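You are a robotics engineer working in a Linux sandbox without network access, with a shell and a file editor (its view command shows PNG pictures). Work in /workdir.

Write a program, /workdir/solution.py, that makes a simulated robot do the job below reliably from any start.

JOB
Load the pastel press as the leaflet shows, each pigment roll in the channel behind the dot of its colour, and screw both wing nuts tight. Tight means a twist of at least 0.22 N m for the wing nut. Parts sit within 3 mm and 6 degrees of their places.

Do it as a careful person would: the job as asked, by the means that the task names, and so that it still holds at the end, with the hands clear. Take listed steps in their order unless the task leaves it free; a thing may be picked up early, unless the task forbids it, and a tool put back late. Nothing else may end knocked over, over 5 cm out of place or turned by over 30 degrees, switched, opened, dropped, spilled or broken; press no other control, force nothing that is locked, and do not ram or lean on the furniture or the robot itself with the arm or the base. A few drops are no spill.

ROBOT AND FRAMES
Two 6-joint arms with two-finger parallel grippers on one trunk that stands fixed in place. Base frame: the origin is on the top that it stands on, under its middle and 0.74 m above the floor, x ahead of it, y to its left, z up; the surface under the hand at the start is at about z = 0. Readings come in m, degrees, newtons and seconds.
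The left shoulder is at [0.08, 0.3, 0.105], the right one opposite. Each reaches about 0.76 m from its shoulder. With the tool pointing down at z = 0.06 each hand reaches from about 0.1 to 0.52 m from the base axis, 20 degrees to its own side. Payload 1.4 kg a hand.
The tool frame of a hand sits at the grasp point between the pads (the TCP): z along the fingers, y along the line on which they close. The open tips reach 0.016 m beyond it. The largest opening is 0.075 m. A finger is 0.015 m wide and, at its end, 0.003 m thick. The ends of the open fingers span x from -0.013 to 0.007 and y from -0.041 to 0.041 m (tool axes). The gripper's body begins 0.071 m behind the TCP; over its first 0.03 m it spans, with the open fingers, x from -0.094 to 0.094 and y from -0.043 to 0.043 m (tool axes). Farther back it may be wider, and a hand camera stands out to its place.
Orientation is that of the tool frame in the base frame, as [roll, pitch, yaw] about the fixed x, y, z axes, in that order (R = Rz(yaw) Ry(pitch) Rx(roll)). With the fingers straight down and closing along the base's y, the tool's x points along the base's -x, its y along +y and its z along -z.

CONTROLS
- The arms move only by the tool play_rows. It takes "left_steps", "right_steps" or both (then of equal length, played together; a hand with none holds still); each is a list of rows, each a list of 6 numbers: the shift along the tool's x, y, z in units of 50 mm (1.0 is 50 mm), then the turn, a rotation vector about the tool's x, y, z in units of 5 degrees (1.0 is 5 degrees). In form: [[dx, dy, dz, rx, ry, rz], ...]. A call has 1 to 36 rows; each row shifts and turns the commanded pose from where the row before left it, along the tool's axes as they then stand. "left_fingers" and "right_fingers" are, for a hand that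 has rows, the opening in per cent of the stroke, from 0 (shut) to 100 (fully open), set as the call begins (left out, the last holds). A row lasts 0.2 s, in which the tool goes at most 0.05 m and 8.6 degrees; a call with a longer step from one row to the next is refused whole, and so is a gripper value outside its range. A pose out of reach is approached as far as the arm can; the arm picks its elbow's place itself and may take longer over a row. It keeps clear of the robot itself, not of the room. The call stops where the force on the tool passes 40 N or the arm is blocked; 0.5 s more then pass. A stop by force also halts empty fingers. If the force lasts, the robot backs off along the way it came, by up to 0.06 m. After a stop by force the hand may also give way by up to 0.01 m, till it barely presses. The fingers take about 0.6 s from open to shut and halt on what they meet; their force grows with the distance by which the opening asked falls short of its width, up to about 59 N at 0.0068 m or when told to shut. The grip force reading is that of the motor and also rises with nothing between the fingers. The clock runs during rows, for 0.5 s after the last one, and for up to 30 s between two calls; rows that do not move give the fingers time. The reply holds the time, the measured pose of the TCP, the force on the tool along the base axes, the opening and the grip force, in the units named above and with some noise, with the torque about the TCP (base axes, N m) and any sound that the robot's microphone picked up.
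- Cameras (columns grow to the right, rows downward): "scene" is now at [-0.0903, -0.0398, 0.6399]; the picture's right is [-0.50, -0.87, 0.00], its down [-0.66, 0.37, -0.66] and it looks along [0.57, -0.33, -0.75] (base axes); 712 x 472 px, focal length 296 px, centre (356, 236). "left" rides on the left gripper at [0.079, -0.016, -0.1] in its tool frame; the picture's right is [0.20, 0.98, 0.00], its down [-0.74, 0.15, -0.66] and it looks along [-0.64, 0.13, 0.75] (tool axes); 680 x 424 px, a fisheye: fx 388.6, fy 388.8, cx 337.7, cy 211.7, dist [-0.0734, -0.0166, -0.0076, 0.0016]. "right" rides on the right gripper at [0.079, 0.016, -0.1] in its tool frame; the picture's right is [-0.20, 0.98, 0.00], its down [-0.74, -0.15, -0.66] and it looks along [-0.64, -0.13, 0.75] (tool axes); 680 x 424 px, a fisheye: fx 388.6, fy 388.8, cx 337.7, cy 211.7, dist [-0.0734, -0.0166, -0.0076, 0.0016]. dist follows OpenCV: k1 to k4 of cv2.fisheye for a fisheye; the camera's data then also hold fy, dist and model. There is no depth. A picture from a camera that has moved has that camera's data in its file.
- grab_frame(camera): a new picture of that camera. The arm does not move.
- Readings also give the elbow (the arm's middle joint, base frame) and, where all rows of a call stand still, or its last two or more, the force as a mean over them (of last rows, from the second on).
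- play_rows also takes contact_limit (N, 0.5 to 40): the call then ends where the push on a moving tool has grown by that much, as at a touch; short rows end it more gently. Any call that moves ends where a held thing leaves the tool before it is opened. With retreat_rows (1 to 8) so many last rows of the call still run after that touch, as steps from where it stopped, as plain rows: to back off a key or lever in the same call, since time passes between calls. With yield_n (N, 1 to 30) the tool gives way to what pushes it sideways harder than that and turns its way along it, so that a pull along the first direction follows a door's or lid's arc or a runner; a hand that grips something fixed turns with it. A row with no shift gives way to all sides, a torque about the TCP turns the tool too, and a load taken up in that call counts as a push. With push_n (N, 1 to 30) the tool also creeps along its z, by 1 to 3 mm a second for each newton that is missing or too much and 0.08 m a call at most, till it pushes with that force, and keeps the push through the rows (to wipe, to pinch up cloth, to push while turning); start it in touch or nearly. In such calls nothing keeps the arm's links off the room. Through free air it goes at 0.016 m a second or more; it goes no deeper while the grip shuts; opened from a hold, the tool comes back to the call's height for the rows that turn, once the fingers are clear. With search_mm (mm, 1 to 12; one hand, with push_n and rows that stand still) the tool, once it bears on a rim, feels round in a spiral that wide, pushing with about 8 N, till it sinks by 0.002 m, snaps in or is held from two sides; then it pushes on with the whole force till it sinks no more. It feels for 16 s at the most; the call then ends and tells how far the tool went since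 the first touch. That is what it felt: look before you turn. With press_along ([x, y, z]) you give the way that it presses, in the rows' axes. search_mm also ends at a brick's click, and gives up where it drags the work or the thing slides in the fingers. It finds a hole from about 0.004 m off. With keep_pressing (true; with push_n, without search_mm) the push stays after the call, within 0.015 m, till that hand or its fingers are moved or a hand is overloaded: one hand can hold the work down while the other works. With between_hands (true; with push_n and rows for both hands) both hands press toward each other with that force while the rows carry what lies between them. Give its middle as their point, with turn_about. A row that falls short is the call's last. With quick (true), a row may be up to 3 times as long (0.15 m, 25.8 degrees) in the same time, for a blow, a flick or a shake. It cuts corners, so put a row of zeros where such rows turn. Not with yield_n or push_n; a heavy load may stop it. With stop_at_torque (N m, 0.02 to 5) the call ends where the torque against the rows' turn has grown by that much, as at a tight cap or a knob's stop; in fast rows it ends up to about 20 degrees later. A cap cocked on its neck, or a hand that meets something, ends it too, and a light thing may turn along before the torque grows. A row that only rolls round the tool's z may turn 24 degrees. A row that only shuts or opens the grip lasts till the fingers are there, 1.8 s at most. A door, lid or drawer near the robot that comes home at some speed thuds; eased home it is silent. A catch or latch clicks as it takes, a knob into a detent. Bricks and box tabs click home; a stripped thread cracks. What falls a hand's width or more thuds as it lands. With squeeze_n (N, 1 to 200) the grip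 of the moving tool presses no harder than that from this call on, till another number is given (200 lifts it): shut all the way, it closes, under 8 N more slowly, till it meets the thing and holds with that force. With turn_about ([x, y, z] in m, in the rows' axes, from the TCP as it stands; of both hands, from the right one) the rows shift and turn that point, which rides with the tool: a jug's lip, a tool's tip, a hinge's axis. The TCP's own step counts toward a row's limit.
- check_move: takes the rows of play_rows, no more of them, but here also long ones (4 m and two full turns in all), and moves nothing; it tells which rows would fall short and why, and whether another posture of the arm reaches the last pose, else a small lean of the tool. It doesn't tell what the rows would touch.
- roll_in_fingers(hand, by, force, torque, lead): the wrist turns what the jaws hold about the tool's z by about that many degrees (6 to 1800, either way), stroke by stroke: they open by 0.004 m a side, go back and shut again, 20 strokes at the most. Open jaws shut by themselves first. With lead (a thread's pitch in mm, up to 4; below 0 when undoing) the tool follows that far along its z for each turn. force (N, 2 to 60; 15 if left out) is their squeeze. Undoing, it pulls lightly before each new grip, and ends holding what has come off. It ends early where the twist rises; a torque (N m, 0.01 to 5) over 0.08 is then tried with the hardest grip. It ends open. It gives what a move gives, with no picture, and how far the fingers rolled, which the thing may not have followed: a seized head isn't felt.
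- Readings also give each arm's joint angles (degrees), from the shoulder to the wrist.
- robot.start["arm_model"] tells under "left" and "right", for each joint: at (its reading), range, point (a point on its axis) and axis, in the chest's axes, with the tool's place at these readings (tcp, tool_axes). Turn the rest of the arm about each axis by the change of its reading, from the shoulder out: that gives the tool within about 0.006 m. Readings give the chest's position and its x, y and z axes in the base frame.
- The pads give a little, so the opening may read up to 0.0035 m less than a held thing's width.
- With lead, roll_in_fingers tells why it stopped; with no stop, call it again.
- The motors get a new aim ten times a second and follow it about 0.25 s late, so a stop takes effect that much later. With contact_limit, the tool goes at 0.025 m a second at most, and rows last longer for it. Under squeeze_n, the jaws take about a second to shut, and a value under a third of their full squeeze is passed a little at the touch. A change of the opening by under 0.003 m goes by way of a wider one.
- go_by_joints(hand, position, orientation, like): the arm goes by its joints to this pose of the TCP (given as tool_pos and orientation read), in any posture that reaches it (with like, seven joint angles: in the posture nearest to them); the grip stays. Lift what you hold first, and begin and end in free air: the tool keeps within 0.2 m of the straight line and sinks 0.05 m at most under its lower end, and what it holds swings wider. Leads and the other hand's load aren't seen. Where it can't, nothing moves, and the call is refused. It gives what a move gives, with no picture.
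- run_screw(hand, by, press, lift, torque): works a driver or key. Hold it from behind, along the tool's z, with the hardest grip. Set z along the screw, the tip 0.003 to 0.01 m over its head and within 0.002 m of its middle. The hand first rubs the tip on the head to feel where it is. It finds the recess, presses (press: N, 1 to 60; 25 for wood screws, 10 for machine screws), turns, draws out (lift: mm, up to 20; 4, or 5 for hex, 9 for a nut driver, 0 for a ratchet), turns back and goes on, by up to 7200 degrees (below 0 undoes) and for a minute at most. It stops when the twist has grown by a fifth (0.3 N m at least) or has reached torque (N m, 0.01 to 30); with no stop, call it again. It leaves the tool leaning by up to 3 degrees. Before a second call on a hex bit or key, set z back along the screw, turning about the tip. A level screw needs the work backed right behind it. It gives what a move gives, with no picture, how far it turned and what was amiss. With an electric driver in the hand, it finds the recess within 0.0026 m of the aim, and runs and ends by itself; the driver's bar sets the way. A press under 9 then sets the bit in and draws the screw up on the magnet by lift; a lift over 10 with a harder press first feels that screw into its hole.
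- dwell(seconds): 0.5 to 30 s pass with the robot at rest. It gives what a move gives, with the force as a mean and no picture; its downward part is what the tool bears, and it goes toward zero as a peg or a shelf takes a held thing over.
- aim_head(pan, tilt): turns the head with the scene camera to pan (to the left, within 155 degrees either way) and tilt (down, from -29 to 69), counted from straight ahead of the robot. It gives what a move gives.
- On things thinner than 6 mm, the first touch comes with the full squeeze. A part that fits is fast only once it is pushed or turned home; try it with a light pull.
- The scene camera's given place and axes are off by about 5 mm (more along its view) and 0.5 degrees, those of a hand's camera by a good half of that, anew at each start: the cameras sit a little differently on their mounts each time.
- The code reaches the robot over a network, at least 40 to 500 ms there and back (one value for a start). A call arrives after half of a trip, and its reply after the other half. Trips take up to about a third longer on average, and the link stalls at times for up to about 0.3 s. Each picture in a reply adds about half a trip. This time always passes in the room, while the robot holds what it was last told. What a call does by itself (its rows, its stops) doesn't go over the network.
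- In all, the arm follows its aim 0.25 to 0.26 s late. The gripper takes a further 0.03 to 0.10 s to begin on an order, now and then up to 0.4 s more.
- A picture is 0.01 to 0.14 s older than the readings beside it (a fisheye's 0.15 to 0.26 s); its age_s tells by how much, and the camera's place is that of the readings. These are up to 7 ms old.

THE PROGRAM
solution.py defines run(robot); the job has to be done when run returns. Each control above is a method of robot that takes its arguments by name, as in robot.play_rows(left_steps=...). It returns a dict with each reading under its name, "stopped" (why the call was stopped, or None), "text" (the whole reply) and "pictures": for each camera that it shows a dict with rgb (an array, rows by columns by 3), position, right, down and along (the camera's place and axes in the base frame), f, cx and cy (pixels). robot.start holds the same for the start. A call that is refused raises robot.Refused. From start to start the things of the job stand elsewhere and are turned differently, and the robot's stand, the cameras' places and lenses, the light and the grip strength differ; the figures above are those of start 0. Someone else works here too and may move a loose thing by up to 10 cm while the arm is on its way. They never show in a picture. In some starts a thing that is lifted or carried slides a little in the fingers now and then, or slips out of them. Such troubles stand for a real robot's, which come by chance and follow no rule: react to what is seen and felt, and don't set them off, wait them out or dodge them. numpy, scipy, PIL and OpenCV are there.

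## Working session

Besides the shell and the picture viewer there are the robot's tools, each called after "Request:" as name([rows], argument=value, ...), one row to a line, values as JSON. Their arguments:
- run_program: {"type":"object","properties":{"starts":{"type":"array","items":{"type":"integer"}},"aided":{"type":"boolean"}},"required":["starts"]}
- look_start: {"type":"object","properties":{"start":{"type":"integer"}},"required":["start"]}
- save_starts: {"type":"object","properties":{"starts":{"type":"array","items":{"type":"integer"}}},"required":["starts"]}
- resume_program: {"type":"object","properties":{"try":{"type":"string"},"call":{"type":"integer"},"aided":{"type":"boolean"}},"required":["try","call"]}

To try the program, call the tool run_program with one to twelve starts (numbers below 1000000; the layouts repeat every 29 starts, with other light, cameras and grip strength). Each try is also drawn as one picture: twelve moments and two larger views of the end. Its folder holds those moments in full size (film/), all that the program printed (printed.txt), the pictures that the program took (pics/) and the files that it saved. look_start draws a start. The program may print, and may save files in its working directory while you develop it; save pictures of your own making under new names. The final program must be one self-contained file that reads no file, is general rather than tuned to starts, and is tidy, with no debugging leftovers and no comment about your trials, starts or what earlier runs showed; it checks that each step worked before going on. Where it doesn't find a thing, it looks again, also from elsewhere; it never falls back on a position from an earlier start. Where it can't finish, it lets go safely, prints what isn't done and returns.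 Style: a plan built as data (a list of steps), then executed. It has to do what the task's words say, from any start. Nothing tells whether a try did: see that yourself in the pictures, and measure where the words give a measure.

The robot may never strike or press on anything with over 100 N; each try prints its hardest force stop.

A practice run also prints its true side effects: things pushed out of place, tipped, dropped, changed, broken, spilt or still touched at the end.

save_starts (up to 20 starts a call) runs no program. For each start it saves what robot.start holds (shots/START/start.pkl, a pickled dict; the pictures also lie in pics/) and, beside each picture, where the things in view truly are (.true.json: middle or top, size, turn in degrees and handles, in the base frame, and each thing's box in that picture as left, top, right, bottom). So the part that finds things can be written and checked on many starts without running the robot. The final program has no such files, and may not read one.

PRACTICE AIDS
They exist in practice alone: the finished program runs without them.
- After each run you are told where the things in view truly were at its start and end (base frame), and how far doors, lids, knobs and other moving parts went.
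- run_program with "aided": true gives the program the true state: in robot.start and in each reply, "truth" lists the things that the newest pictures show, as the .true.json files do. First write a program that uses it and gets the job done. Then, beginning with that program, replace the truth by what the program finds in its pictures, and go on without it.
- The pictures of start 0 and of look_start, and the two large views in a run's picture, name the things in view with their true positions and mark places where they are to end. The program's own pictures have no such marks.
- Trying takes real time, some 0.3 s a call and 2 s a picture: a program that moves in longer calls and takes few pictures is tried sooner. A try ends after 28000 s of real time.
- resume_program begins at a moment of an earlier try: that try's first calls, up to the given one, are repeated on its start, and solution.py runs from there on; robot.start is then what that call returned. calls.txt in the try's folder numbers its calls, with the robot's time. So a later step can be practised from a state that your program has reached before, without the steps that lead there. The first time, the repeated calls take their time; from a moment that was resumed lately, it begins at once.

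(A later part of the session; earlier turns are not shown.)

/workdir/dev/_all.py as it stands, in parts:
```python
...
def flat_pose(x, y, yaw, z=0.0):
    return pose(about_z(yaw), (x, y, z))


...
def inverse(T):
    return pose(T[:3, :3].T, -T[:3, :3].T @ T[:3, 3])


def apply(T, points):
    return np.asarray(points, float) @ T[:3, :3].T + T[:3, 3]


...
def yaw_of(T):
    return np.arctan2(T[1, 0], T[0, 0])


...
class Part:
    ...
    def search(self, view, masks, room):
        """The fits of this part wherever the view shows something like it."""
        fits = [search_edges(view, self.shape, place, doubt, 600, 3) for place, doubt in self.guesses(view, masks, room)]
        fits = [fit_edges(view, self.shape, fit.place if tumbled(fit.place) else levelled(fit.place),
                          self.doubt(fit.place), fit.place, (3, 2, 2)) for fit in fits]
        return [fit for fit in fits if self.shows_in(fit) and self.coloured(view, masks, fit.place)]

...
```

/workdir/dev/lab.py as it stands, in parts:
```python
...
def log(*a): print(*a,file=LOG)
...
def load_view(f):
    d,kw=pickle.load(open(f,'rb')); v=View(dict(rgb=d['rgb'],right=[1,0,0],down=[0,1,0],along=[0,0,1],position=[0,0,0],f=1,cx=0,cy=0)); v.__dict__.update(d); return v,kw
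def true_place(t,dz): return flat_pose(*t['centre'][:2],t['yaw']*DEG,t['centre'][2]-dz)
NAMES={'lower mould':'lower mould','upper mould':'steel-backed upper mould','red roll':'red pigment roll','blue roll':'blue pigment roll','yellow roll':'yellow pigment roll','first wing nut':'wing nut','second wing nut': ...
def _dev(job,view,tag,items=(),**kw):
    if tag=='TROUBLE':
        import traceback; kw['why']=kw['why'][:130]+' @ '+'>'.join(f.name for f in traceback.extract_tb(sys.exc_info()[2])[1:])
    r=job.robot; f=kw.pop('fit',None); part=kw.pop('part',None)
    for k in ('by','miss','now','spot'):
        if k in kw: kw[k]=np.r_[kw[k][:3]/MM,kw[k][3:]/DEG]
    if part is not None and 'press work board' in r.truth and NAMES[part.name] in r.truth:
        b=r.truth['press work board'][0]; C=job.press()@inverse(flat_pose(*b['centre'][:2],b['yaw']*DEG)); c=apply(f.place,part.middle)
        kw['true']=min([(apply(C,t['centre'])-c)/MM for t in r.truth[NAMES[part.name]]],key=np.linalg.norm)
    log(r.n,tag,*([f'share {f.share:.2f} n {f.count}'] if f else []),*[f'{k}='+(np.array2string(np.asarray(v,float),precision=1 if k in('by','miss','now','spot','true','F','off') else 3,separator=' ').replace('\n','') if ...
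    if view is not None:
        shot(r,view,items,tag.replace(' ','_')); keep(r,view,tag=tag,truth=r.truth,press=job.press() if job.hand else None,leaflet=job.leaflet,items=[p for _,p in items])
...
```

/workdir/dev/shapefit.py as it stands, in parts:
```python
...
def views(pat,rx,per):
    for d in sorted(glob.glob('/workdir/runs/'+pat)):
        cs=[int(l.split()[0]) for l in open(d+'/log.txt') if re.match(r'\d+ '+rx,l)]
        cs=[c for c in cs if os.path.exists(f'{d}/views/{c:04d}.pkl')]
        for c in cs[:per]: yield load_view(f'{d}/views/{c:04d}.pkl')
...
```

```bash
cd /workdir; for f in runs/042*/log.txt; do echo $f; cut -c1-200 $f; done
```

```text
runs/042_start208/log.txt
left (-10, 125, 55) z 0.072 tq [3.4 4.7 0.4] fric [0.31 0.62 0.55 0.59] out [ 0.52 -0.5 ] mid [ 0.25  0.52 -0.98]
left (5, 100, 65) z 0.118 tq [5.5 4.8 0.4] fric [0.34 0.86 0.46 0.63] out [ 0.76 -0.55] mid [ 0.01  0.84 -0.91]
left (18, 78, 70) z 0.146 tq [7.3 4.9 0.5] fric [0.29 0.82 0.42 0.48] out [ 0.78 -0.52] mid [ 0.32  0.54 -0.86]
left (30, 62, 55) z 0.16 tq [9.1 5.2 0.9] fric [0.28 1.13 0.25 0.79] out [ 1.03 -0.65] mid [ 0.13  1.25 -1.39]
left (42, 48, 45) z 0.16 tq [10.6  5.4  1.1] fric [ 0.28  1.35 -0.24  0.86] out [ 1.19 -0.6 ] mid [ 0.36  1.01 -1.33]
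left (52, 38, 35) z 0.154 tq [11.7  5.6  1.2] fric [0.25 1.59 0.05 0.69] out [ 1.25 -0.41] mid [ 1.39 -0.37 -0.73]
STOP stopped in row 3 (right hand): the force on the tool passed its limit at 40 N (the readings are from after the stop); the commanded pose is now the measured one
STOP stopped in row 4 (right hand): the force on the tool passed its limit at 40 N (the readings are from after the stop); the commanded pose is now the measured one
STOP stopped in row 5 (right hand): the force on the tool passed its limit at 40 N (the readings are from after the stop); the commanded pose is now the measured one
STOP stopped in row 4 (right hand): the force on the tool passed its limit at 40 N (the readings are from after the stop); the commanded pose is now the measured one
STOP stopped in row 4 (right hand): the force on the tool passed its limit at 40 N (the readings are from after the stop); the commanded pose is now the measured one
STOP stopped in row 3 (right hand): the force on the tool passed its limit at 40 N (the readings are from after the stop); the commanded pose is now the measured one
STOP stopped in row 5 (right hand): the force on the tool passed its limit at 40 N (the readings are from after the stop); the commanded pose is now the measured one
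right (-10, 125, 55) z 0.072 tq [3.4 4.7 0.4] fric [ 0.12 -2.09  0.65  0.92] out [ 0.59 -0.68] mid [-0.25  0.31  0.14]
right (5, 100, 65) z 0.118 tq [5.5 4.8 0.4] fric [0.28 0.69 0.51 0.56] out [ 0.56 -0.43] mid [-0.03  0.13  0.01]
right (18, 78, 70) z 0.146 tq [7.3 4.9 0.5] fric [0.42 1.02 0.37 0.41] out [ 0.92 -0.67] mid [ 0.11  0.26 -0.31]
right (30, 62, 55) z 0.16 tq [9.1 5.2 0.9] fric [0.28 1.25 0.01 0.38] out [ 0.98 -0.59] mid [-0.04  0.95 -0.41]
right (42, 48, 45) z 0.16 tq [10.6  5.4  1.1] fric [ 0.25  1.2  -0.18  0.75] out [ 1.14 -0.41] mid [-0.08  1.22 -1.14]
right (52, 38, 35) z 0.154 tq [11.7  5.6  1.2] fric [0.22 1.44 0.58 0.85] out [ 1.29 -0.2 ] mid [ 0.54  0.54 -0.94]
runs/042_start209/log.txt
left (-10, 125, 55) z 0.072 tq [3.4 4.7 0.4] fric [0.12 0.47 0.39 0.58] out [ 0.48 -0.47] mid [ 0.14  0.57 -0.75]
left (5, 100, 65) z 0.118 tq [5.5 4.8 0.4] fric [0.16 0.54 0.66 0.57] out [ 0.81 -0.7 ] mid [ 0.47  0.18 -0.5 ]
left (18, 78, 70) z 0.146 tq [7.3 4.9 0.5] fric [0.21 0.97 0.5  0.4 ] out [ 0.78 -0.42] mid [-0.06  1.08 -1.26]
left (30, 62, 55) z 0.16 tq [9.1 5.2 0.9] fric [0.21 1.25 0.1  0.5 ] out [ 1.13 -0.39] mid [ 0.41  0.75 -1.05]
left (42, 48, 45) z 0.16 tq [10.6  5.4  1.1] fric [ 0.27  1.12 -0.07  0.47] out [ 1.01 -0.58] mid [ 0.57  0.65 -0.97]
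left (52, 38, 35) z 0.154 tq [11.7  5.6  1.2] fric [0.14 1.7  0.48 0.52] out [ 1.21 -0.45] mid [ 1.04 -0.07 -0.71]
STOP stopped in row 8 (right hand): the force on the tool passed its limit at 40 N (the readings are from after the stop); the commanded pose is now the measured one
STOP stopped in row 3 (right hand): the force on the tool passed its limit at 40 N (the readings are from after the stop); the commanded pose is now the measured one
STOP stopped in row 6 (right hand): the force on the tool passed its limit at 40 N (the readings are from after the stop); the commanded pose is now the measured one
STOP stopped in row 5 (right hand): the force on the tool passed its limit at 40 N (the readings are from after the stop); the commanded pose is now the measured one
right (-10, 125, 55) z 0.072 tq [3.4 4.7 0.4] fric [0.32 0.91 0.89 0.84] out [ 0.53 -0.7 ] mid [-0.07  0.42  0.06]
right (5, 100, 65) z 0.118 tq [5.5 4.8 0.4] fric [0.29 0.87 0.3  0.31] out [ 0.76 -0.83] mid [-0.04  0.37 -0.42]
right (18, 78, 70) z 0.146 tq [7.3 4.9 0.5] fric [0.19 0.98 0.45 0.75] out [ 0.87 -0.58] mid [ 0.02  0.65 -0.76]
right (30, 62, 55) z 0.16 tq [9.1 5.2 0.9] fric [0.28 0.89 0.19 0.6 ] out [ 0.87 -0.5 ] mid [ 0.29  0.52 -0.9 ]
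right (42, 48, 45) z 0.16 tq [10.6  5.4  1.1] fric [ 0.31  1.27 -0.1   0.81] out [ 1.09 -0.5 ] mid [ 0.23  1.15 -1.33]
right (52, 38, 35) z 0.154 tq [11.7  5.6  1.2] fric [ 0.24  0.95 -1.09  0.53] out [ 0.93 -0.09] mid [ 0.95  0.2  -0.79]
runs/042_start212/log.txt
left (-10, 125, 55) z 0.072 tq [3.4 4.7 0.4] fric [0.29 0.38 0.33 0.87] out [ 0.58 -0.5 ] mid [ 0.13  0.67 -0.99]
left (5, 100, 65) z 0.119 tq [5.5 4.8 0.4] fric [0.3  0.82 0.31 0.65] out [ 0.64 -0.49] mid [ 0.02  0.7  -1.06]
left (18, 78, 70) z 0.147 tq [7.3 4.9 0.5] fric [0.29 0.92 0.43 0.77] out [ 0.88 -0.68] mid [ 0.23  0.62 -0.95]
left (30, 62, 55) z 0.16 tq [9.1 5.2 0.9] fric [0.18 1.32 0.36 0.66] out [ 1.07 -0.66] mid [ 0.1   1.42 -1.72]
left (42, 48, 45) z 0.161 tq [10.6  5.4  1.1] fric [0.2  1.   0.22 0.69] out [ 0.99 -0.89] mid [ 0.07  1.01 -1.53]
left (52, 38, 35) z 0.154 tq [11.7  5.6  1.2] fric [0.66 0.46 0.56 0.51] out [ 0.67 -1.44] mid [-0.78 -0.51  0.44]
STOP stopped in row 17 (right hand): the force on the tool passed its limit at 40 N (the readings are from after the stop); the commanded pose is now the measured one
STOP stopped in row 6 (right hand): the force on the tool passed its limit at 41 N (the readings are from after the stop); the commanded pose is now the measured one
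STOP stopped in row 5 (right hand): the force on the tool passed its limit at 42 N (the readings are from after the stop); the commanded pose is now the measured one
STOP stopped in row 5 (right hand): the force on the tool passed its limit at 47 N (the readings are from after the stop); the commanded pose is now the measured one
STOP stopped in row 5 (right hand): the force on the tool passed its limit at 44 N (the readings are from after the stop); the commanded pose is now the measured one
STOP stopped in row 5 (right hand): the force on the tool passed its limit at 45 N (the readings are from after the stop); the commanded pose is now the measured one
STOP stopped in row 5 (right hand): the force on the tool passed its limit at 41 N (the readings are from after the stop); the commanded pose is now the measured one
STOP stopped in row 6 (right hand): the force on the tool passed its limit at 44 N (the readings are from after the stop); the commanded pose is now the measured one
STOP stopped in row 6 (right hand): the force on the tool passed its limit at 40 N (the readings are from after the stop); the commanded pose is now the measured one
STOP stopped in row 6 (right hand): the force on the tool passed its limit at 40 N (the readings are from after the stop); the commanded pose is now the measured one
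STOP stopped in row 5 (right hand): the force on the tool passed its limit at 41 N (the readings are from after the stop); the commanded pose is now the measured one
STOP stopped in row 6 (right hand): the arm was blocked (forearm on something outside); the commanded pose is now the measured one
STOP stopped in row 6 (right hand): the arm was blocked (forearm on something outside); the commanded pose is now the measured one
STOP stopped in row 6 (right hand): the arm was blocked (forearm on something outside); the commanded pose is now the measured one
STOP stopped in row 6 (right hand): the arm was blocked (forearm on something outside); the commanded pose is now the measured one
STOP stopped in row 6 (right hand): the arm was blocked (forearm on something outside); the commanded pose is now the measured one
STOP stopped in row 6 (right hand): the arm was blocked (forearm on something outside); the commanded pose is now the measured one
STOP stopped in row 6 (right hand): the arm was blocked (forearm on something outside); the commanded pose is now the measured one
STOP stopped in row 6 (right hand): the arm was blocked (forearm on something outside); the commanded pose is now the measured one
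STOP stopped in row 6 (right hand): the arm was blocked (forearm on something outside); the commanded pose is now the measured one
STOP stopped in row 7 (right hand): the force on the tool passed its limit at 40 N (the readings are from after the stop); the commanded pose is now the measured one
STOP stopped in row 7 (right hand): the arm was blocked (forearm on something outside); the commanded pose is now the measured one
right (-10, 125, 55) z 0.072 tq [3.4 4.7 0.4] fric [0.39 0.81 0.2  1.03] out [ 0.17 -0.79] mid [-25.66 -10.32  -9.3 ]
STOP stopped in row 5 (right hand): the arm was blocked (forearm on something outside); the commanded pose is now the measured one
STOP stopped in row 4 (right hand): the arm was blocked (forearm on something outside); the commanded pose is now the measured one
STOP stopped in row 5 (right hand): the arm was blocked (forearm on something outside); the commanded pose is now the measured one
STOP stopped in row 4 (right hand): the arm was blocked (forearm on something outside); the commanded pose is now the measured one
STOP stopped in row 4 (right hand): the arm was blocked (forearm on something outside); the commanded pose is now the measured one
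STOP stopped in row 5 (right hand): the arm was blocked (forearm on something outside); the commanded pose is now the measured one
STOP stopped in row 5 (right hand): the arm was blocked (forearm on something outside); the commanded pose is now the measured one
STOP stopped in row 5 (right hand): the arm was blocked (forearm on something outside); the commanded pose is now the measured one
STOP stopped in row 5 (right hand): the arm was blocked (forearm on something outside); the commanded pose is now the measured one
STOP stopped in row 5 (right hand): the arm was blocked (forearm on something outside); the commanded pose is now the measured one
STOP stopped in row 5 (right hand): the arm was blocked (forearm on something outside); the commanded pose is now the measured one
STOP stopped in row 4 (right hand): the arm was blocked (forearm on something outside); the commanded pose is now the measured one
STOP stopped in row 5 (right hand): the arm was blocked (forearm on something outside); the commanded pose is now the measured one
STOP stopped in row 4 (right hand): the arm was blocked (forearm on something outside); the commanded pose is now the measured one
STOP stopped in row 5 (right hand): the arm was blocked (forearm on something outside); the commanded pose is now the measured one
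STOP stopped in row 5 (right hand): the arm was blocked (forearm on something outside); the commanded pose is now the measured one
STOP stopped in row 5 (right hand): the arm was blocked (forearm on something outside); the commanded pose is now the measured one
STOP stopped in row 5 (right hand): the arm was blocked (forearm on something outside); the commanded pose is now the measured one
STOP stopped in row 5 (right hand): the arm was blocked (forearm on something outside); the commanded pose is now the measured one
STOP stopped in row 5 (right hand): the arm was blocked (forearm on something outside); the commanded pose is now the measured one
STOP stopped in row 5 (right hand): the arm was blocked (forearm on something outside); the commanded pose is now the measured one
right (5, 100, 65) z 0.119 tq [5.5 4.8 0.4] fric [-0.02 -0.61 -0.17  0.02] out [-0.07 -0.08] mid [-33.37   1.26  23.65]
STOP stopped in row 4 (right hand): the arm was blocked (hand on something outside); the commanded pose is now the measured one
STOP stopped in row 4 (right hand): the arm was blocked (hand on something outside); the commanded pose is now the measured one
STOP stopped in row 4 (right hand): the arm was blocked (forearm on something outside); the commanded pose is now the measured one
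STOP stopped in row 4 (right hand): the arm was blocked (forearm on something outside); the commanded pose is now the measured one
STOP stopped in row 4 (right hand): the arm was blocked (forearm on something outside); the commanded pose is now the measured one
STOP stopped in row 4 (right hand): the arm was blocked; the commanded pose is now the measured one
STOP stopped in row 4 (right hand): the arm was blocked (forearm on something outside); the commanded pose is now the measured one
STOP stopped in row 4 (right hand): the arm was blocked (forearm on something outside); the commanded pose is now the measured one
STOP stopped in row 4 (right hand): the arm was blocked (forearm on something outside); the commanded pose is now the measured one
STOP stopped in row 4 (right hand): the arm was blocked (forearm on something outside); the commanded pose is now the measured one
STOP stopped in row 4 (right hand): the arm was blocked (hand on something outside); the commanded pose is now the measured one
STOP stopped in row 3 (right hand): the arm was blocked (forearm on something outside); the commanded pose is now the measured one
STOP stopped in row 4 (right hand): the arm was blocked (forearm on something outside); the commanded pose is now the measured one
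STOP stopped in row 4 (right hand): the arm was blocked (forearm on something outside); the commanded pose is now the measured one
STOP stopped in row 4 (right hand): the arm was blocked (forearm on something outside); the commanded pose is now the measured one
STOP stopped in row 4 (right hand): the arm was blocked (forearm on something outside); the commanded pose is now the measured one
STOP stopped in row 4 (right hand): the arm was blocked (forearm on something outside); the commanded pose is now the measured one
STOP stopped in row 4 (right hand): the arm was blocked (forearm on something outside); the commanded pose is now the measured one
STOP stopped in row 4 (right hand): the arm was blocked (forearm on something outside); the commanded pose is now the measured one
STOP stopped in row 4 (right hand): the arm was blocked (forearm on something outside); the commanded pose is now the measured one
STOP stopped in row 4 (right hand): the arm was blocked (forearm on something outside); the commanded pose is now the measured one
right (18, 78, 70) z 0.147 tq [7.3 4.9 0.5] fric [-0.12 -0.3   0.26  0.01] out [-0.26  0.3 ] mid [-42.36  18.12  18.42]
STOP stopped in row 3 (right hand): the arm was blocked; the commanded pose is now the measured one
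STOP stopped in row 3 (right hand): the arm was blocked (forearm on something outside); the commanded pose is now the measured one
STOP stopped in row 3 (right hand): the arm was blocked (forearm on something outside); the commanded pose is now the measured one
STOP stopped in row 3 (right hand): the arm was blocked (forearm on something outside); the commanded pose is now the measured one
STOP stopped in row 3 (right hand): the arm was blocked (hand on something outside); the commanded pose is now the measured one
STOP stopped in row 3 (right hand): the arm was blocked; the commanded pose is now the measured one
STOP stopped in row 3 (right hand): the arm was blocked; the commanded pose is now the measured one
STOP stopped in row 4 (right hand): the arm was blocked (forearm on something outside); the commanded pose is now the measured one
STOP stopped in row 3 (right hand): the arm was blocked (forearm on something outside); the commanded pose is now the measured one
STOP stopped in row 4 (right hand): the arm was blocked; the commanded pose is now the measured one
STOP stopped in row 3 (right hand): the arm was blocked; the commanded pose is now the measured one
STOP stopped in row 3 (right hand): the arm was blocked (forearm on something outside); the commanded pose is now the measured one
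STOP stopped in row 4 (right hand): the arm was blocked; the commanded pose is now the measured one
STOP stopped in row 4 (right hand): the arm was blocked; the commanded pose is now the measured one
STOP stopped in row 3 (right hand): the arm was blocked (forearm on something outside); the commanded pose is now the measured one
STOP stopped in row 4 (right hand): the arm was blocked (forearm on something outside); the commanded pose is now the measured one
STOP stopped in row 3 (right hand): the arm was blocked (hand on something outside); the commanded pose is now the measured one
STOP stopped in row 3 (right hand): the arm was blocked; the commanded pose is now the measured one
STOP stopped in row 4 (right hand): the arm was blocked (hand on something outside); the commanded pose is now the measured one
STOP stopped in row 4 (right hand): the arm was blocked (forearm on something outside); the commanded pose is now the measured one
STOP stopped in row 4 (right hand): the arm was blocked (forearm on something outside); the commanded pose is now the measured one
right (30, 62, 55) z 0.16 tq [9.1 5.2 0.9] fric [-0.06 -0.47  0.83  0.01] out [-0.51  0.72] mid [-45.94  22.64  33.11]
STOP stopped in row 4 (right hand): the arm was blocked (forearm on something outside); the commanded pose is now the measured one
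STOP stopped in row 4 (right hand): the arm was blocked (forearm on something outside); the commanded pose is now the measured one
STOP stopped in row 3 (right hand): the arm was blocked (hand on something outside); the commanded pose is now the measured one
STOP stopped in row 4 (right hand): the arm was blocked; the commanded pose is now the measured one
STOP stopped in row 3 (right hand): the arm was blocked; the commanded pose is now the measured one
STOP stopped in row 4 (right hand): the arm was blocked (hand on something outside); the commanded pose is now the measured one
STOP stopped in row 3 (right hand): the arm was blocked (forearm on something outside); the commanded pose is now the measured one
STOP stopped in row 4 (right hand): the arm was blocked; the commanded pose is now the measured one
STOP stopped in row 3 (right hand): the arm was blocked (forearm on something outside); the commanded pose is now the measured one
STOP stopped in row 4 (right hand): the arm was blocked (forearm on something outside); the commanded pose is now the measured one
STOP stopped in row 3 (right hand): the arm was blocked (hand on something outside); the commanded pose is now the measured one
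STOP stopped in row 4 (right hand): the arm was blocked (forearm on something outside); the commanded pose is now the measured one
STOP stopped in row 4 (right hand): the arm was blocked (forearm on something outside); the commanded pose is now the measured one
STOP stopped in row 3 (right hand): the arm was blocked; the commanded pose is now the measured one
STOP stopped in row 4 (right hand): the arm was blocked (forearm on something outside); the commanded pose is now the measured one
STOP stopped in row 3 (right hand): the arm was blocked (forearm on something outside); the commanded pose is now the measured one
STOP stopped in row 4 (right hand): the arm was blocked; the commanded pose is now the measured one
STOP stopped in row 4 (right hand): the arm was blocked (hand on something outside); the commanded pose is now the measured one
STOP stopped in row 4 (right hand): the arm was blocked (forearm on something outside); the commanded pose is now the measured one
STOP stopped in row 5 (right hand): the arm was blocked; the commanded pose is now the measured one
STOP stopped in row 3 (right hand): the arm was blocked; the commanded pose is now the measured one
right (42, 48, 45) z 0.16 tq [10.6  5.4  1.1] fric [-0.34 -0.62  1.53  0.02] out [-1.    1.39] mid [-39.41  11.46  42.01]
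STOP stopped in row 4 (right hand): the arm was blocked; the commanded pose is now the measured one
STOP stopped in row 4 (right hand): the arm was blocked (forearm on something outside); the commanded pose is now the measured one
STOP stopped in row 6 (right hand): the arm was blocked; the commanded pose is now the measured one
STOP stopped in row 4 (right hand): the arm was blocked; the commanded pose is now the measured one
STOP stopped in row 4 (right hand): the arm was blocked (hand on something outside); the commanded pose is now the measured one
STOP stopped in row 4 (right hand): the arm was blocked (hand on something outside); the commanded pose is now the measured one
STOP stopped in row 5 (right hand): the arm was blocked; the commanded pose is now the measured one
STOP stopped in row 4 (right hand): the force on the tool passed its limit at 43 N (the readings are from after the stop); the commanded pose is now the measured one
STOP stopped in row 4 (right hand): the force on the tool passed its limit at 50 N (the readings are from after the stop); the commanded pose is now the measured one
STOP stopped in row 6 (right hand): the force on the tool passed its limit at 64 N (the readings are from after the stop); the commanded pose is now the measured one
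STOP stopped in row 6 (right hand): the force on the tool passed its limit at 48 N (the readings are from after the stop); the commanded pose is now the measured one
STOP stopped in row 3 (right hand): the force on the tool passed its limit at 44 N (the readings are from after the stop); the commanded pose is now the measured one
STOP stopped in row 4 (right hand): the force on the tool passed its limit at 40 N (the readings are from after the stop); the commanded pose is now the measured one
STOP stopped in row 5 (right hand): the force on the tool passed its limit at 47 N (the readings are from after the stop); the commanded pose is now the measured one
STOP stopped in row 4 (right hand): the arm was blocked; the commanded pose is now the measured one
STOP stopped in row 4 (right hand): the force on the tool passed its limit at 40 N (the readings are from after the stop); the commanded pose is now the measured one
STOP stopped in row 5 (right hand): the force on the tool passed its limit at 40 N (the readings are from after the stop); the commanded pose is now the measured one
STOP stopped in row 4 (right hand): the arm was blocked (hand on something outside); the commanded pose is now the measured one
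STOP stopped in row 7 (right hand): the arm was blocked (forearm on something outside); the commanded pose is now the measured one
STOP stopped in row 8 (right hand): the arm was blocked (forearm on something outside); the commanded pose is now the measured one
STOP stopped in row 6 (right hand): the arm was blocked (forearm on something outside); the commanded pose is now the measured one
right (52, 38, 35) z 0.154 tq [11.7  5.6  1.2] fric [-0.28 -0.49 -0.15  0.3 ] out [ 1.49 -2.39] mid [-27.92  -7.7   46.63]
STOP stopped in row 9 (right hand): the arm was blocked (forearm on something outside); the commanded pose is now the measured one
```

```bash
cd /workdir; for f in runs/035*/log.txt; do s=${f#runs/035_start}; s=${s%/log.txt}; [ $s = 212 ] && continue; grep -E "pull plan|over hole|hooked|pulled|carry plan" $f | awk -v s=$s '/pull plan/{p=$0; next} /over hole/{print s, p; } {print s, $0}' | sed 's/seen=[0-9.]* //' | cut -c1-150; done | head -100
```

```text
203 36 pull plan solved=1. hook=[-68.   0.  18.] axes=[ 15.  50. -65.] steps=6.
203 44 over hole miss=[-0.8  0.4 -2.8  0.3 -0.3  0.3]
203 47 hooked miss=[-2.9 -0.6 -3.3 -0.1 -0.2  0.2] F=[ 2.1 -0.1  7.2]
203 49 pulled way=[-36.955 -15.307   0.   ] miss=[-4.9 -1.3 -1.3 -0.2  0.9 -0.6] F=[1.7 1.4 4.4]
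203 61 pull plan solved=1. hook=[-34.  18.  18.] axes=[  0.  50. -80.] steps=3.
203 69 over hole miss=[ 0.3 -0.8  2.5  0.2  0.6 -0.4]
203 72 hooked miss=[-4.6 -0.1 -3.9 -0.   0.2 -0. ] F=[ 4.3 -0.9  4.7]
203 74 pulled way=[-20.   0.   0.] miss=[-8.2 -1.9 -4.5  0.2  2.3 -0.2] F=[3.  0.5 2.3]
203 81 pull plan solved=1. hook=[-34.  18.  18.] axes=[ 15.  50. -65.] steps=3.
203 89 over hole miss=[-0.5  0.4 -1.6 -0.7 -0.7  0.1]
203 92 hooked miss=[-0.4 -0.6  3.7 -0.2 -0.7  0.1] F=[-0.6  0.1  2.2]
203 94 pulled way=[-20.   0.   0.] miss=[ 1.   0.  -0.7  0.  -0.6 -0.4] F=[ 1.4 -0.1  3.8]
203 97 carry plan lean=50. at=[-54.096  -3.157  19.866] askew=22. to=[ 0.489 -0.458]
203 219 pull plan solved=1. hook=[68.  0. 20.] axes=[ 0. 35.  0.] steps=5.
203 224 over hole miss=[ 0.3 -0.2  1.3 -0.  -0.   0. ]
203 227 hooked miss=[ 2.1 -1.5  1.  -0.7 -1.5 -0.2] F=[ 1.4 -0.5  6.5]
203 229 pulled way=[-36.955  15.307   0.   ] miss=[-5.9  2.5  0.1  0.7  1.1  0. ] F=[ 3.8 -2.1  5.1]
203 255 carry plan lean=50. at=[-54.096   3.157  21.866] askew=-22. to=[ 0.587 -0.53 ]
207 48 pull plan solved=1. hook=[-34. -18.  18.] axes=[ 0. 35.  0.] steps=3.
207 55 over hole miss=[ 0.1 -0.1  1.2 -0.1  0.3  0. ]
207 58 hooked miss=[ 2.3 -0.6  2.6 -0.5 -1.4  0.1] F=[ 3.7 -1.8  5.3]
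207 60 pulled way=[-16.31   10.898   0.   ] miss=[ 2.6 -2.4  5.4 -0.8 -1.  -0.2] F=[ 0.4 -1.2  3.8]
207 63 carry plan lean=40. at=[-59.304   1.349  20.988] askew=-11. to=[ 0.618 -0.445]
208 49 pull plan solved=1. hook=[-34. -18.  18.] axes=[ 0. 50.  0.] steps=4.
208 57 over hole miss=[-2.1  0.1 -7.2  0.1  1.1 -0.1]
208 60 hooked miss=[-1.  -0.3  0.5 -0.1 -0.4  0. ] F=[-0.9  0.6  4. ]
208 62 pulled way=[-27.716 -11.481   0.   ] miss=[ 2.9  0.6  2.2  0.1 -0.9  0.1] F=[-1.5  0.   4.7]
208 65 carry plan lean=50. at=[-60.635  -1.608  19.866] askew=11. to=[ 0.626 -0.377]
214 26 carry plan lean=42.5 at=[-65.431   0.     20.752] askew=0. to=[0.65  0.211]
214 139 pull plan solved=1. hook=[-68.   0.  20.] axes=[ 15.  55. -65.] steps=8.
214 147 over hole miss=[-0.8 -0.6 -1.   0.4 -0.  -0.2]
214 150 hooked miss=[-5.5 -0.1 -5.   0.1  0.7  0.2] F=[-2.3  0.8  4.7]
214 152 pulled way=[-36.955 -15.307   0.   ] miss=[ 4.3 14.8 -4.8  1.3 -0.1  1.9] F=[ 0.9 -0.2  5.1]
214 157 pull plan solved=1. hook=[-68.   0.  20.] axes=[ 15.  50. -65.] steps=5.
214 165 over hole miss=[ 0.6 -0.1 -0.3 -0.8 -0.2 -0.7]
214 168 hooked miss=[ 2.2 -0.1  1.3 -0.7 -1.4  0.3] F=[-0.2  0.   6.9]
214 170 pulled way=[-40.   0.   0.] miss=[22.2  0.7 18.8 -1.5 -5.7  0.7] F=[ 3.9 -1.5  5.4]
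214 175 pull plan solved=1. hook=[-68.   0.  20.] axes=[ 15.  45. -80.] steps=4.
214 183 over hole miss=[-0.7 -0.2  0.7  0.2  0.4 -0.1]
214 186 hooked miss=[-1.9 -0.2 -0.3 -0.3 -0.6  0.2] F=[-1.4  0.   4.6]
214 188 pulled way=[-30.   0.   0.] miss=[22.2 -0.8 20.2 -1.3 -5.9  0.7] F=[-3.3  0.9  1.5]
214 191 carry plan lean=55. at=[-72.638  -3.375  27.133] askew=22. to=[0.67  0.211]
216 26 carry plan lean=45. at=[-65.778   0.     20.486] askew=0. to=[ 0.581 -0.516]
216 147 pull plan solved=1. hook=[-68.   0.  20.] axes=[ 15.  60. -50.] steps=9.
216 155 over hole miss=[ 0.3 -0.6 -1.   0.   0.5  0.1]
216 158 hooked miss=[ 0.1  0.4  4.3 -0.5 -1.1  0.1] F=[-0.8  0.7  4.3]
216 160 pulled way=[-29.375  23.964   0.   ] miss=[ 9.8  1.   0.8 -0.8 -1.9  0.2] F=[0.3 0.2 4.2]
216 165 pull plan solved=1. hook=[-68.   0.  20.] axes=[  0.  55. -20.] steps=6.
216 173 over hole miss=[ 0.2  0.3  2.  -0.3 -0.1  0.1]
216 176 hooked miss=[ 0.2 -0.2  5.2 -0.6 -0.7  0.1] F=[ 0.2 -0.1  4.3]
216 178 pulled way=[-25.04   30.452   0.   ] miss=[ 13.4 -15.8  18.1  -3.1  -4.3  -0.9] F=[ 3.1 -2.3  6.8]
216 183 carry plan lean=52.5 at=[-54.375   3.269  21.513] askew=-22. to=[ 0.595 -0.529]
218 49 pull plan solved=1. hook=[-34.  18.  18.] axes=[  0.  50. -35.] steps=8.
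218 57 over hole miss=[-0.  -0.3  2.4  0.1  0.4  0.3]
218 60 hooked miss=[-1.3 -0.   1.3 -0.3 -0.7 -0.1] F=[-4.1  0.6  2. ]
218 62 pulled way=[-62.504  30.032   0.   ] miss=[-3.2 -1.4 -0.9 -0.   0.5 -0.2] F=[ 3.  -2.6  3.5]
218 65 carry plan lean=45. at=[-53.495   2.914  20.486] askew=-22. to=[ 0.519 -0.497]
218 198 pull plan solved=1. hook=[-68.   0.  20.] axes=[ 0. 40.  0.] steps=4.
218 206 over hole miss=[ 0.1 -0.1  2.5  0.3  0.2 -0.1]
218 209 hooked miss=[ 4.5 -2.4 10.2 -1.3 -2.1 -0.1] F=[ 1.9 -1.1  3.5]
218 211 pulled way=[-21.213  21.213   0.   ] miss=[13.1 -6.  10.1 -1.9 -2.8  0.5] F=[ 0.7 -1.2  4.6]
218 216 carry plan lean=37.5 at=[-64.696   0.     23.193] askew=0. to=[ 0.575 -0.554]
218 225 carry plan lean=37.5 at=[-64.696   0.     23.193] askew=0. to=[ 0.575 -0.554]
218 228 carry plan lean=37.5 at=[-64.696   0.     23.193] askew=0. to=[ 0.575 -0.554]
219 46 pull plan solved=1. hook=[-34.  18.  18.] axes=[ 15.  60. -65.] steps=11.
219 54 over hole miss=[ 1.1 -0.   2.   0.2 -0.5  0.1]
219 57 hooked miss=[ 0.1  2.   4.3 -0.3 -1.4  0.6] F=[ 3.3 -1.   1.4]
219 59 pulled way=[-35.444  67.092   0.   ] miss=[ 1.   2.3  2.2  0.6 -0.   0.3] F=[ 4.3 -2.5  3.7]
219 64 pull plan solved=1. hook=[-34.  18.  18.] axes=[ 0. 55.  0.] steps=5.
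219 72 over hole miss=[-0.9 -0.  -4.1 -0.2  0.2 -0.1]
219 75 hooked miss=[-0.4  0.6  3.8 -0.3 -1.4  0.1] F=[ 4.1 -1.3  3.6]
219 77 pulled way=[-18.552  34.787   0.   ] miss=[ 0.8  0.4  3.6 -0.4 -0.2  0.3] F=[ 2.4 -2.4  2.5]
219 80 carry plan lean=47.5 at=[-53.803   3.038  20.19 ] askew=-22. to=[0.63  0.203]
219 181 carry plan lean=55. at=[-72.638  -3.375  27.133] askew=22. to=[0.629 0.204]
219 194 carry plan lean=55. at=[-72.638  -3.375  27.133] askew=22. to=[0.629 0.204]
222 28 carry plan lean=50. at=[-66.426   0.     19.866] askew=0. to=[0.633 0.205]
222 136 carry plan lean=52.5 at=[-67.375   3.269  24.513] askew=-22. to=[0.632 0.206]
222 173 carry plan lean=52.5 at=[-79.727   0.     24.513] askew=0. to=[0.632 0.206]
222 207 carry plan lean=52.5 at=[-79.727   0.     24.513] askew=0. to=[0.632 0.206]
222 237 carry plan lean=52.5 at=[-79.727   0.     24.513] askew=0. to=[0.632 0.206]
227 50 carry plan lean=30. at=[-51.383   2.06   21.623] askew=-22. to=[0.664 0.207]
227 172 pull plan solved=1. hook=[-68.   0.  20.] axes=[ 15.  50. -20.] steps=10.
227 180 over hole miss=[-0.8  0.5 -3.6  0.3  0.8  0.1]
227 183 hooked miss=[ 3.4 -1.1  2.6 -0.7 -1.8  0.3] F=[-4.9  2.3  3.3]
227 185 pulled way=[ 7.654 38.478  0.   ] miss=[ 8.8 14.8  1.1  1.  -1.3  2. ] F=[-6.9 -2.1  3.5]
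227 190 pull plan solved=1. hook=[-68.   0.  20.] axes=[  0.  45. -50.] steps=8.
227 198 over hole miss=[-1.7  0.2 -1.  -0.1 -0.1  0.1]
227 201 hooked miss=[-0.4  0.4 -5.4 -0.2 -0.8  0.2] F=[ 1.7 -0.1  7.9]
227 203 pulled way=[14.725 35.549  0.   ] miss=[  6.4 -17.3  11.4  -2.6  -2.6  -1.6] F=[ 2.5 -2.4  4.3]
227 208 pull plan solved=1. hook=[-68.   0.  20.] axes=[  0.  45. -50.] steps=8.
227 216 over hole miss=[ 0.   0.1 -7.8 -0.1  0.6 -0.2]
227 219 hooked miss=[ 2.4 -1.   2.7 -0.7 -1.4  0.1] F=[ 2.  -1.4  6.7]
227 221 pulled way=[18.552 34.787  0.   ] miss=[  8.2 -16.8  17.5  -2.6  -3.4  -1.5] F=[ 2.2 -2.8  3.6]
227 226 pull plan solved=1. hook=[-68.   0.  20.] axes=[  0.  45. -50.] steps=7.
227 233 over hole miss=[-0.4  0.   1.1 -0.6  0.5  0.4]
227 236 hooked miss=[ 2.3 -0.2  1.2 -0.6 -1.4  0.1] F=[0.7 0.3 4.5]
227 238 pulled way=[ 7.654 38.478  0.   ] miss=[  8.1 -21.9  17.4  -2.6  -3.4  -2.1] F=[ 4.9 -0.9  4.3]
227 243 pull plan solved=1. hook=[-68.   0.  20.] axes=[  0.  45. -35.] steps=8.
227 251 over hole miss=[-0.2  0.2 -4.9  0.   0.4  0.3]
227 254 hooked miss=[ 5.  -0.9 19.2 -0.8 -2.8  0. ] F=[ 0.8 -0.1  0.6]
```

```bash
cd /workdir; grep -n "hooks" -B12 -A6 src/37_parts.py | head -70; cat dev/dv.py | head -40; nproc
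```

```text
87-        return np.column_stack([centres, np.full(len(centres), radius)]) * MM
88-
89-
90-class Mould(Part):
91-    LYING, HELD = spread([8, 8, 4], [3, 2.5, 5]), spread([2.5, 1, 2.5], [2, 3, 1])
92-    LEAST_SHARE, LEAST_COUNT = 0.5, 50
93-    JAWS = Jaws(OPEN, 57.8 * MM, 200)
94-
95-    def __init__(self, name, shape, colour, height, seat, mass, channels_up):
96-        super().__init__(name, shape, colour, (-83, -29, 0), (83, 29, height / MM), mass)
97-        self.height, self.seat = height, seat
98-        channel_ends = grid((-CHANNEL_PITCH, CHANNEL_PITCH), (-18 * MM, 18 * MM), height)
99:        self.hooks = [*grid((-STUD_X, STUD_X), 0, height), *(channel_ends if channels_up else ())]
100-        self.core = grid((-58, -52, 52, 58), (-18, 0, 18), height / MM) * MM
101-
102-    def guesses(self, view, masks, room):
103-        """Where the view shows an oblong of the mould's colour with board or table round it."""
104-        image = cv2.GaussianBlur(np.dstack([masks[self.colour], masks["ground"]]).astype(np.float32), (0, 0), 1.5)
105-        along, across, top = (-70, -52, -17, 17, 52, 70), (-14, 14), self.height / MM + 7
"""dev helpers"""
import sys,glob,pickle,json,os
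sys.path.insert(0,'/workdir/dev')
from crop import crop,tile
def source(): return ''.join(open(f).read() for f in sorted(glob.glob('/workdir/src/*.py')))
exec(compile(source(),'/workdir/dev/_all.py','exec'))
open('/workdir/dev/_all.py','w').write(source())
def DEV(*a,**k): pass
np.set_printoptions(suppress=True,linewidth=200,precision=2)
def draw(view,items,k=2,margin=15,gamma=.7,full=False,text=None):
    im=cv2.resize((255*(view.rgb[...,::-1]/255.)**gamma).astype(np.uint8),None,fx=k,fy=k,interpolation=cv2.INTER_CUBIC); A=[]
    for (shape,place),col in zip(items,[(255,0,255),(0,255,0),(0,128,255),(255,255,0)]*5):
        _,uv,_,_=seen_edges(view,shape,place); A.append(uv)
        for u in uv: cv2.circle(im,tuple(((u+.5)*k).astype(int)),1,col,-1)
    uv=np.vstack(A) if A else []
    if not full and len(uv):
        lo=(np.clip(uv.min(0)-margin,0,[view.width,view.height])*k).astype(int); hi=(np.clip(uv.max(0)+margin,0,[view.width,view.height])*k).astype(int)
        im=im[lo[1]:hi[1],lo[0]:hi[0]].copy()
    if text: cv2.putText(im,text,(3,13),0,0.45,(0,255,255),1)
    return im
def start_of(s): return pickle.load(open(f'/workdir/shots/{s}/start.pkl','rb'))
def truth_of(s):
    T={}
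    for c in ['scene','left','right']:
        for t in json.load(open(f'/workdir/shots/{s}/pics/000_{c}.true.json'))['things']: T[(t['name'],tuple(t['centre']))]=t
    return list(T.values())
def six(T): u=untwist(T); return np.r_[u[:3]/MM,u[3:]/DEG]
2
```

```bash
cd /workdir; cat > dev/pullstat.py <<'E'
from lab import *
for d in sorted(glob.glob('/workdir/runs/'+sys.argv[1])):
    L=open(d+'/log.txt').read().split('\n'); plan=None
    for l in L:
        if 'pull plan' in l: plan=l
        if ' hooked ' in l: n0=int(l.split()[0])
        if ' pulled ' in l:
            n=int(l.split()[0]); hook=np.array(eval(re.search(r'hook=(\[.*?\])',plan).group(1).replace('. ','.,').replace('[ ','[')))*MM
            name='lower mould' if hook[2]<.019 else 'steel-backed upper mould'
            fs=sorted(glob.glob(d+'/views/*.pkl')); nx=[f for f in fs if int(f[-8:-4])>n][0]; pv=[f for f in fs if int(f[-8:-4])<n0][-1]
            P=[]
            for f in (pv,f'{d}/views/{n0:04d}.pkl',nx):
                v,kw=load_view(f); t=kw['truth'][name][0]; P.append(flat_pose(*t['centre'][:2],t['yaw']*DEG))
                if f==pv: C=kw['press']@inverse(true_place(kw['truth']['press work board'][0],0)); est=kw['items'][0]
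            if np.cos(yaw_of(est)-yaw_of(C@P[0]))<0: hook=hook*(-1,-1,1)
            if np.cos(yaw_of(P[2])-yaw_of(P[0]))<0: P[2]=P[2]@flat_pose(0,0,np.pi)
            print(d[-3:],n,re.search(r'hook=.*?\] axes=.*?\]',plan).group(0),re.search(r'way=\[.*?\]',l).group(0),'moved',((apply(P[2],hook)-apply(P[0],hook))[:2]/MM).round(0),'z',re.search(r'miss=\[(.*?)\]',l).group(1).split()[2],'at',apply(inverse(true_place(kw['truth']['press work board'][0],0)),apply(P[0],hook))[:2].round(3))
E
cd dev; python pullstat.py '035_start*' | cut -c1-170
```

```text
203 49 hook=[-68.   0.  18.] axes=[ 15.  50. -65.] way=[-36.955 -15.307   0.   ] moved [-25.  -9.] z -1.3 at [-0.15 -0.18]
203 74 hook=[-34.  18.  18.] axes=[  0.  50. -80.] way=[-20.   0.   0.] moved [-7.  2.] z -4.5 at [-0.16 -0.18]
203 94 hook=[-34.  18.  18.] axes=[ 15.  50. -65.] way=[-20.   0.   0.] moved [-17.   5.] z -0.7 at [-0.15 -0.17]
203 229 hook=[68.  0. 20.] axes=[ 0. 35.  0.] way=[-36.955  15.307   0.   ] moved [-25.  10.] z 0.1 at [-0.21  0.12]
207 60 hook=[-34. -18.  18.] axes=[ 0. 35.  0.] way=[-16.31   10.898   0.   ] moved [-2.  1.] z 5.4 at [-0.29  0.04]
208 62 hook=[-34. -18.  18.] axes=[ 0. 50.  0.] way=[-27.716 -11.481   0.   ] moved [-21. -12.] z 2.2 at [-0.27 -0.13]
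212 135 hook=[-68.   0.  20.] axes=[  0.  50. -35.] way=[11.481 37.716  0.   ] moved [0. 4.] z -11.4 at [-0.14  0.03]
212 153 hook=[-68.   0.  20.] axes=[ 15.  50. -20.] way=[15.307 36.955  0.   ] moved [2. 5.] z 21.1 at [-0.14  0.03]
212 180 hook=[-68.   0.  20.] axes=[ 15.  50. -20.] way=[ 7.654 38.478  0.   ] moved [ 3. 10.] z 17.4 at [-0.15  0.02]
212 198 hook=[-68.   0.  20.] axes=[-15.  50.  20.] way=[  0.    -38.478   0.   ] moved [  3. -10.] z 18. at [-0.15  0.01]
212 216 hook=[-68.   0.  20.] axes=[ 0. 50. 35.] way=[20.137 30.137  0.   ] moved [11. 18.] z 4.1 at [-0.15  0.02]
212 234 hook=[-68.   0.  20.] axes=[ 15.  50. -35.] way=[11.481 37.716  0.   ] moved [ 5. 11.] z 20.4 at [-0.16  0.01]
212 252 hook=[-68.   0.  20.] axes=[-15.  50.  35.] way=[-14.725 -35.549   0.   ] moved [-7. -8.] z 13.3 at [-0.17 -0.01]
212 301 hook=[-68.   0.  20.] axes=[ 15.  50. -35.] way=[21.796 32.62   0.   ] moved [9. 8.] z 18.7 at [-0.16  0.  ]
212 319 hook=[-68.   0.  20.] axes=[  0.  50. -50.] way=[ 3.827 39.239  0.   ] moved [3. 6.] z 19. at [-0.17 -0.  ]
212 337 hook=[-68.   0.  20.] axes=[ 15.  50. -50.] way=[-14.725  35.549   0.   ] moved [0. 0.] z 19.8 at [-0.18 -0.01]
212 353 hook=[-68.   0.  20.] axes=[  0.  50. -50.] way=[ 3.827 37.716  0.   ] moved [3. 4.] z 13.9 at [-0.18 -0.01]
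212 371 hook=[-68.   0.  20.] axes=[ 15.  50. -50.] way=[-18.552  34.787   0.   ] moved [-2.  5.] z 17.1 at [-0.18 -0.01]
212 389 hook=[-68.   0.  20.] axes=[  0.  45. -80.] way=[ 0.    38.478  0.   ] moved [0. 1.] z 19.1 at [-0.18 -0.02]
212 406 hook=[-68.   0.  20.] axes=[  0.  45. -80.] way=[ 0.    38.478  0.   ] moved [-1.  1.] z 18.9 at [-0.18 -0.02]
212 424 hook=[-68.   0.  20.] axes=[ 15.  50. -50.] way=[-17.969  33.381   0.   ] moved [-9.  8.] z 23.2 at [-0.18 -0.02]
214 152 hook=[-68.   0.  20.] axes=[ 15.  55. -65.] way=[-36.955 -15.307   0.   ] moved [-11.  -4.] z -4.8 at [-0.21 -0.05]
214 170 hook=[-68.   0.  20.] axes=[ 15.  50. -65.] way=[-40.   0.   0.] moved [-9. -1.] z 18.8 at [-0.2  -0.05]
214 188 hook=[-68.   0.  20.] axes=[ 15.  45. -80.] way=[-30.   0.   0.] moved [-3.  0.] z 20.2 at [-0.19 -0.05]
216 160 hook=[-68.   0.  20.] axes=[ 15.  60. -50.] way=[-29.375  23.964   0.   ] moved [-23.  19.] z 0.8 at [-0.36  0.12]
216 178 hook=[-68.   0.  20.] axes=[  0.  55. -20.] way=[-25.04   30.452   0.   ] moved [-25.  80.] z 18.1 at [-0.34  0.12]
218 62 hook=[-34.  18.  18.] axes=[  0.  50. -35.] way=[-62.504  30.032   0.   ] moved [-59.  26.] z -0.9 at [-0.23 -0.07]
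218 211 hook=[-68.   0.  20.] axes=[ 0. 40.  0.] way=[-21.213  21.213   0.   ] moved [-31.  27.] z 10.1 at [-0.27  0.2 ]
219 59 hook=[-34.  18.  18.] axes=[ 15.  60. -65.] way=[-35.444  67.092   0.   ] moved [-39.  55.] z 2.2 at [-0.33 -0.03]
219 77 hook=[-34.  18.  18.] axes=[ 0. 55.  0.] way=[-18.552  34.787   0.   ] moved [-21.  29.] z 3.6 at [-0.29 -0.09]
227 185 hook=[-68.   0.  20.] axes=[ 15.  50. -20.] way=[ 7.654 38.478  0.   ] moved [-0. 18.] z 1.1 at [-0.14  0.05]
227 203 hook=[-68.   0.  20.] axes=[  0.  45. -50.] way=[14.725 35.549  0.   ] moved [-0.  1.] z 11.4 at [-0.14  0.03]
227 221 hook=[-68.   0.  20.] axes=[  0.  45. -50.] way=[18.552 34.787  0.   ] moved [0. 1.] z 17.5 at [-0.14  0.03]
227 238 hook=[-68.   0.  20.] axes=[  0.  45. -50.] way=[ 7.654 38.478  0.   ] moved [ 0. 10.] z 17.4 at [-0.14  0.03]
227 256 hook=[-68.   0.  20.] axes=[  0.  45. -35.] way=[27.208 27.208  0.   ] moved [3. 1.] z 18.5 at [-0.14  0.02]
227 274 hook=[-68.   0.  20.] axes=[ 15.  50. -20.] way=[17.969 33.381  0.   ] moved [6. 4.] z 17.9 at [-0.14  0.02]
227 293 hook=[-68.   0.  20.] axes=[  0.  45. -50.] way=[ 7.071 35.549  0.   ] moved [0. 2.] z 17.5 at [-0.15  0.02]
227 311 hook=[-68.   0.  20.] axes=[  0.  45. -65.] way=[ 0.    38.478  0.   ] moved [-1.  3.] z 19. at [-0.15  0.01]
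227 329 hook=[-68.   0.  20.] axes=[-15.  50.   0.] way=[ 7.654 38.478  0.   ] moved [ 3. 28.] z 1.1 at [-0.15  0.01]
228 159 hook=[-68.   0.  20.] axes=[15. 55.  0.] way=[-34.787  18.552   0.   ] moved [-16.  10.] z -0.3 at [-0.2   0.12]
228 177 hook=[-68.   0.  20.] axes=[15. 50.  0.] way=[-21.213  21.213   0.   ] moved [-12.  14.] z 3. at [-0.19  0.11]
```

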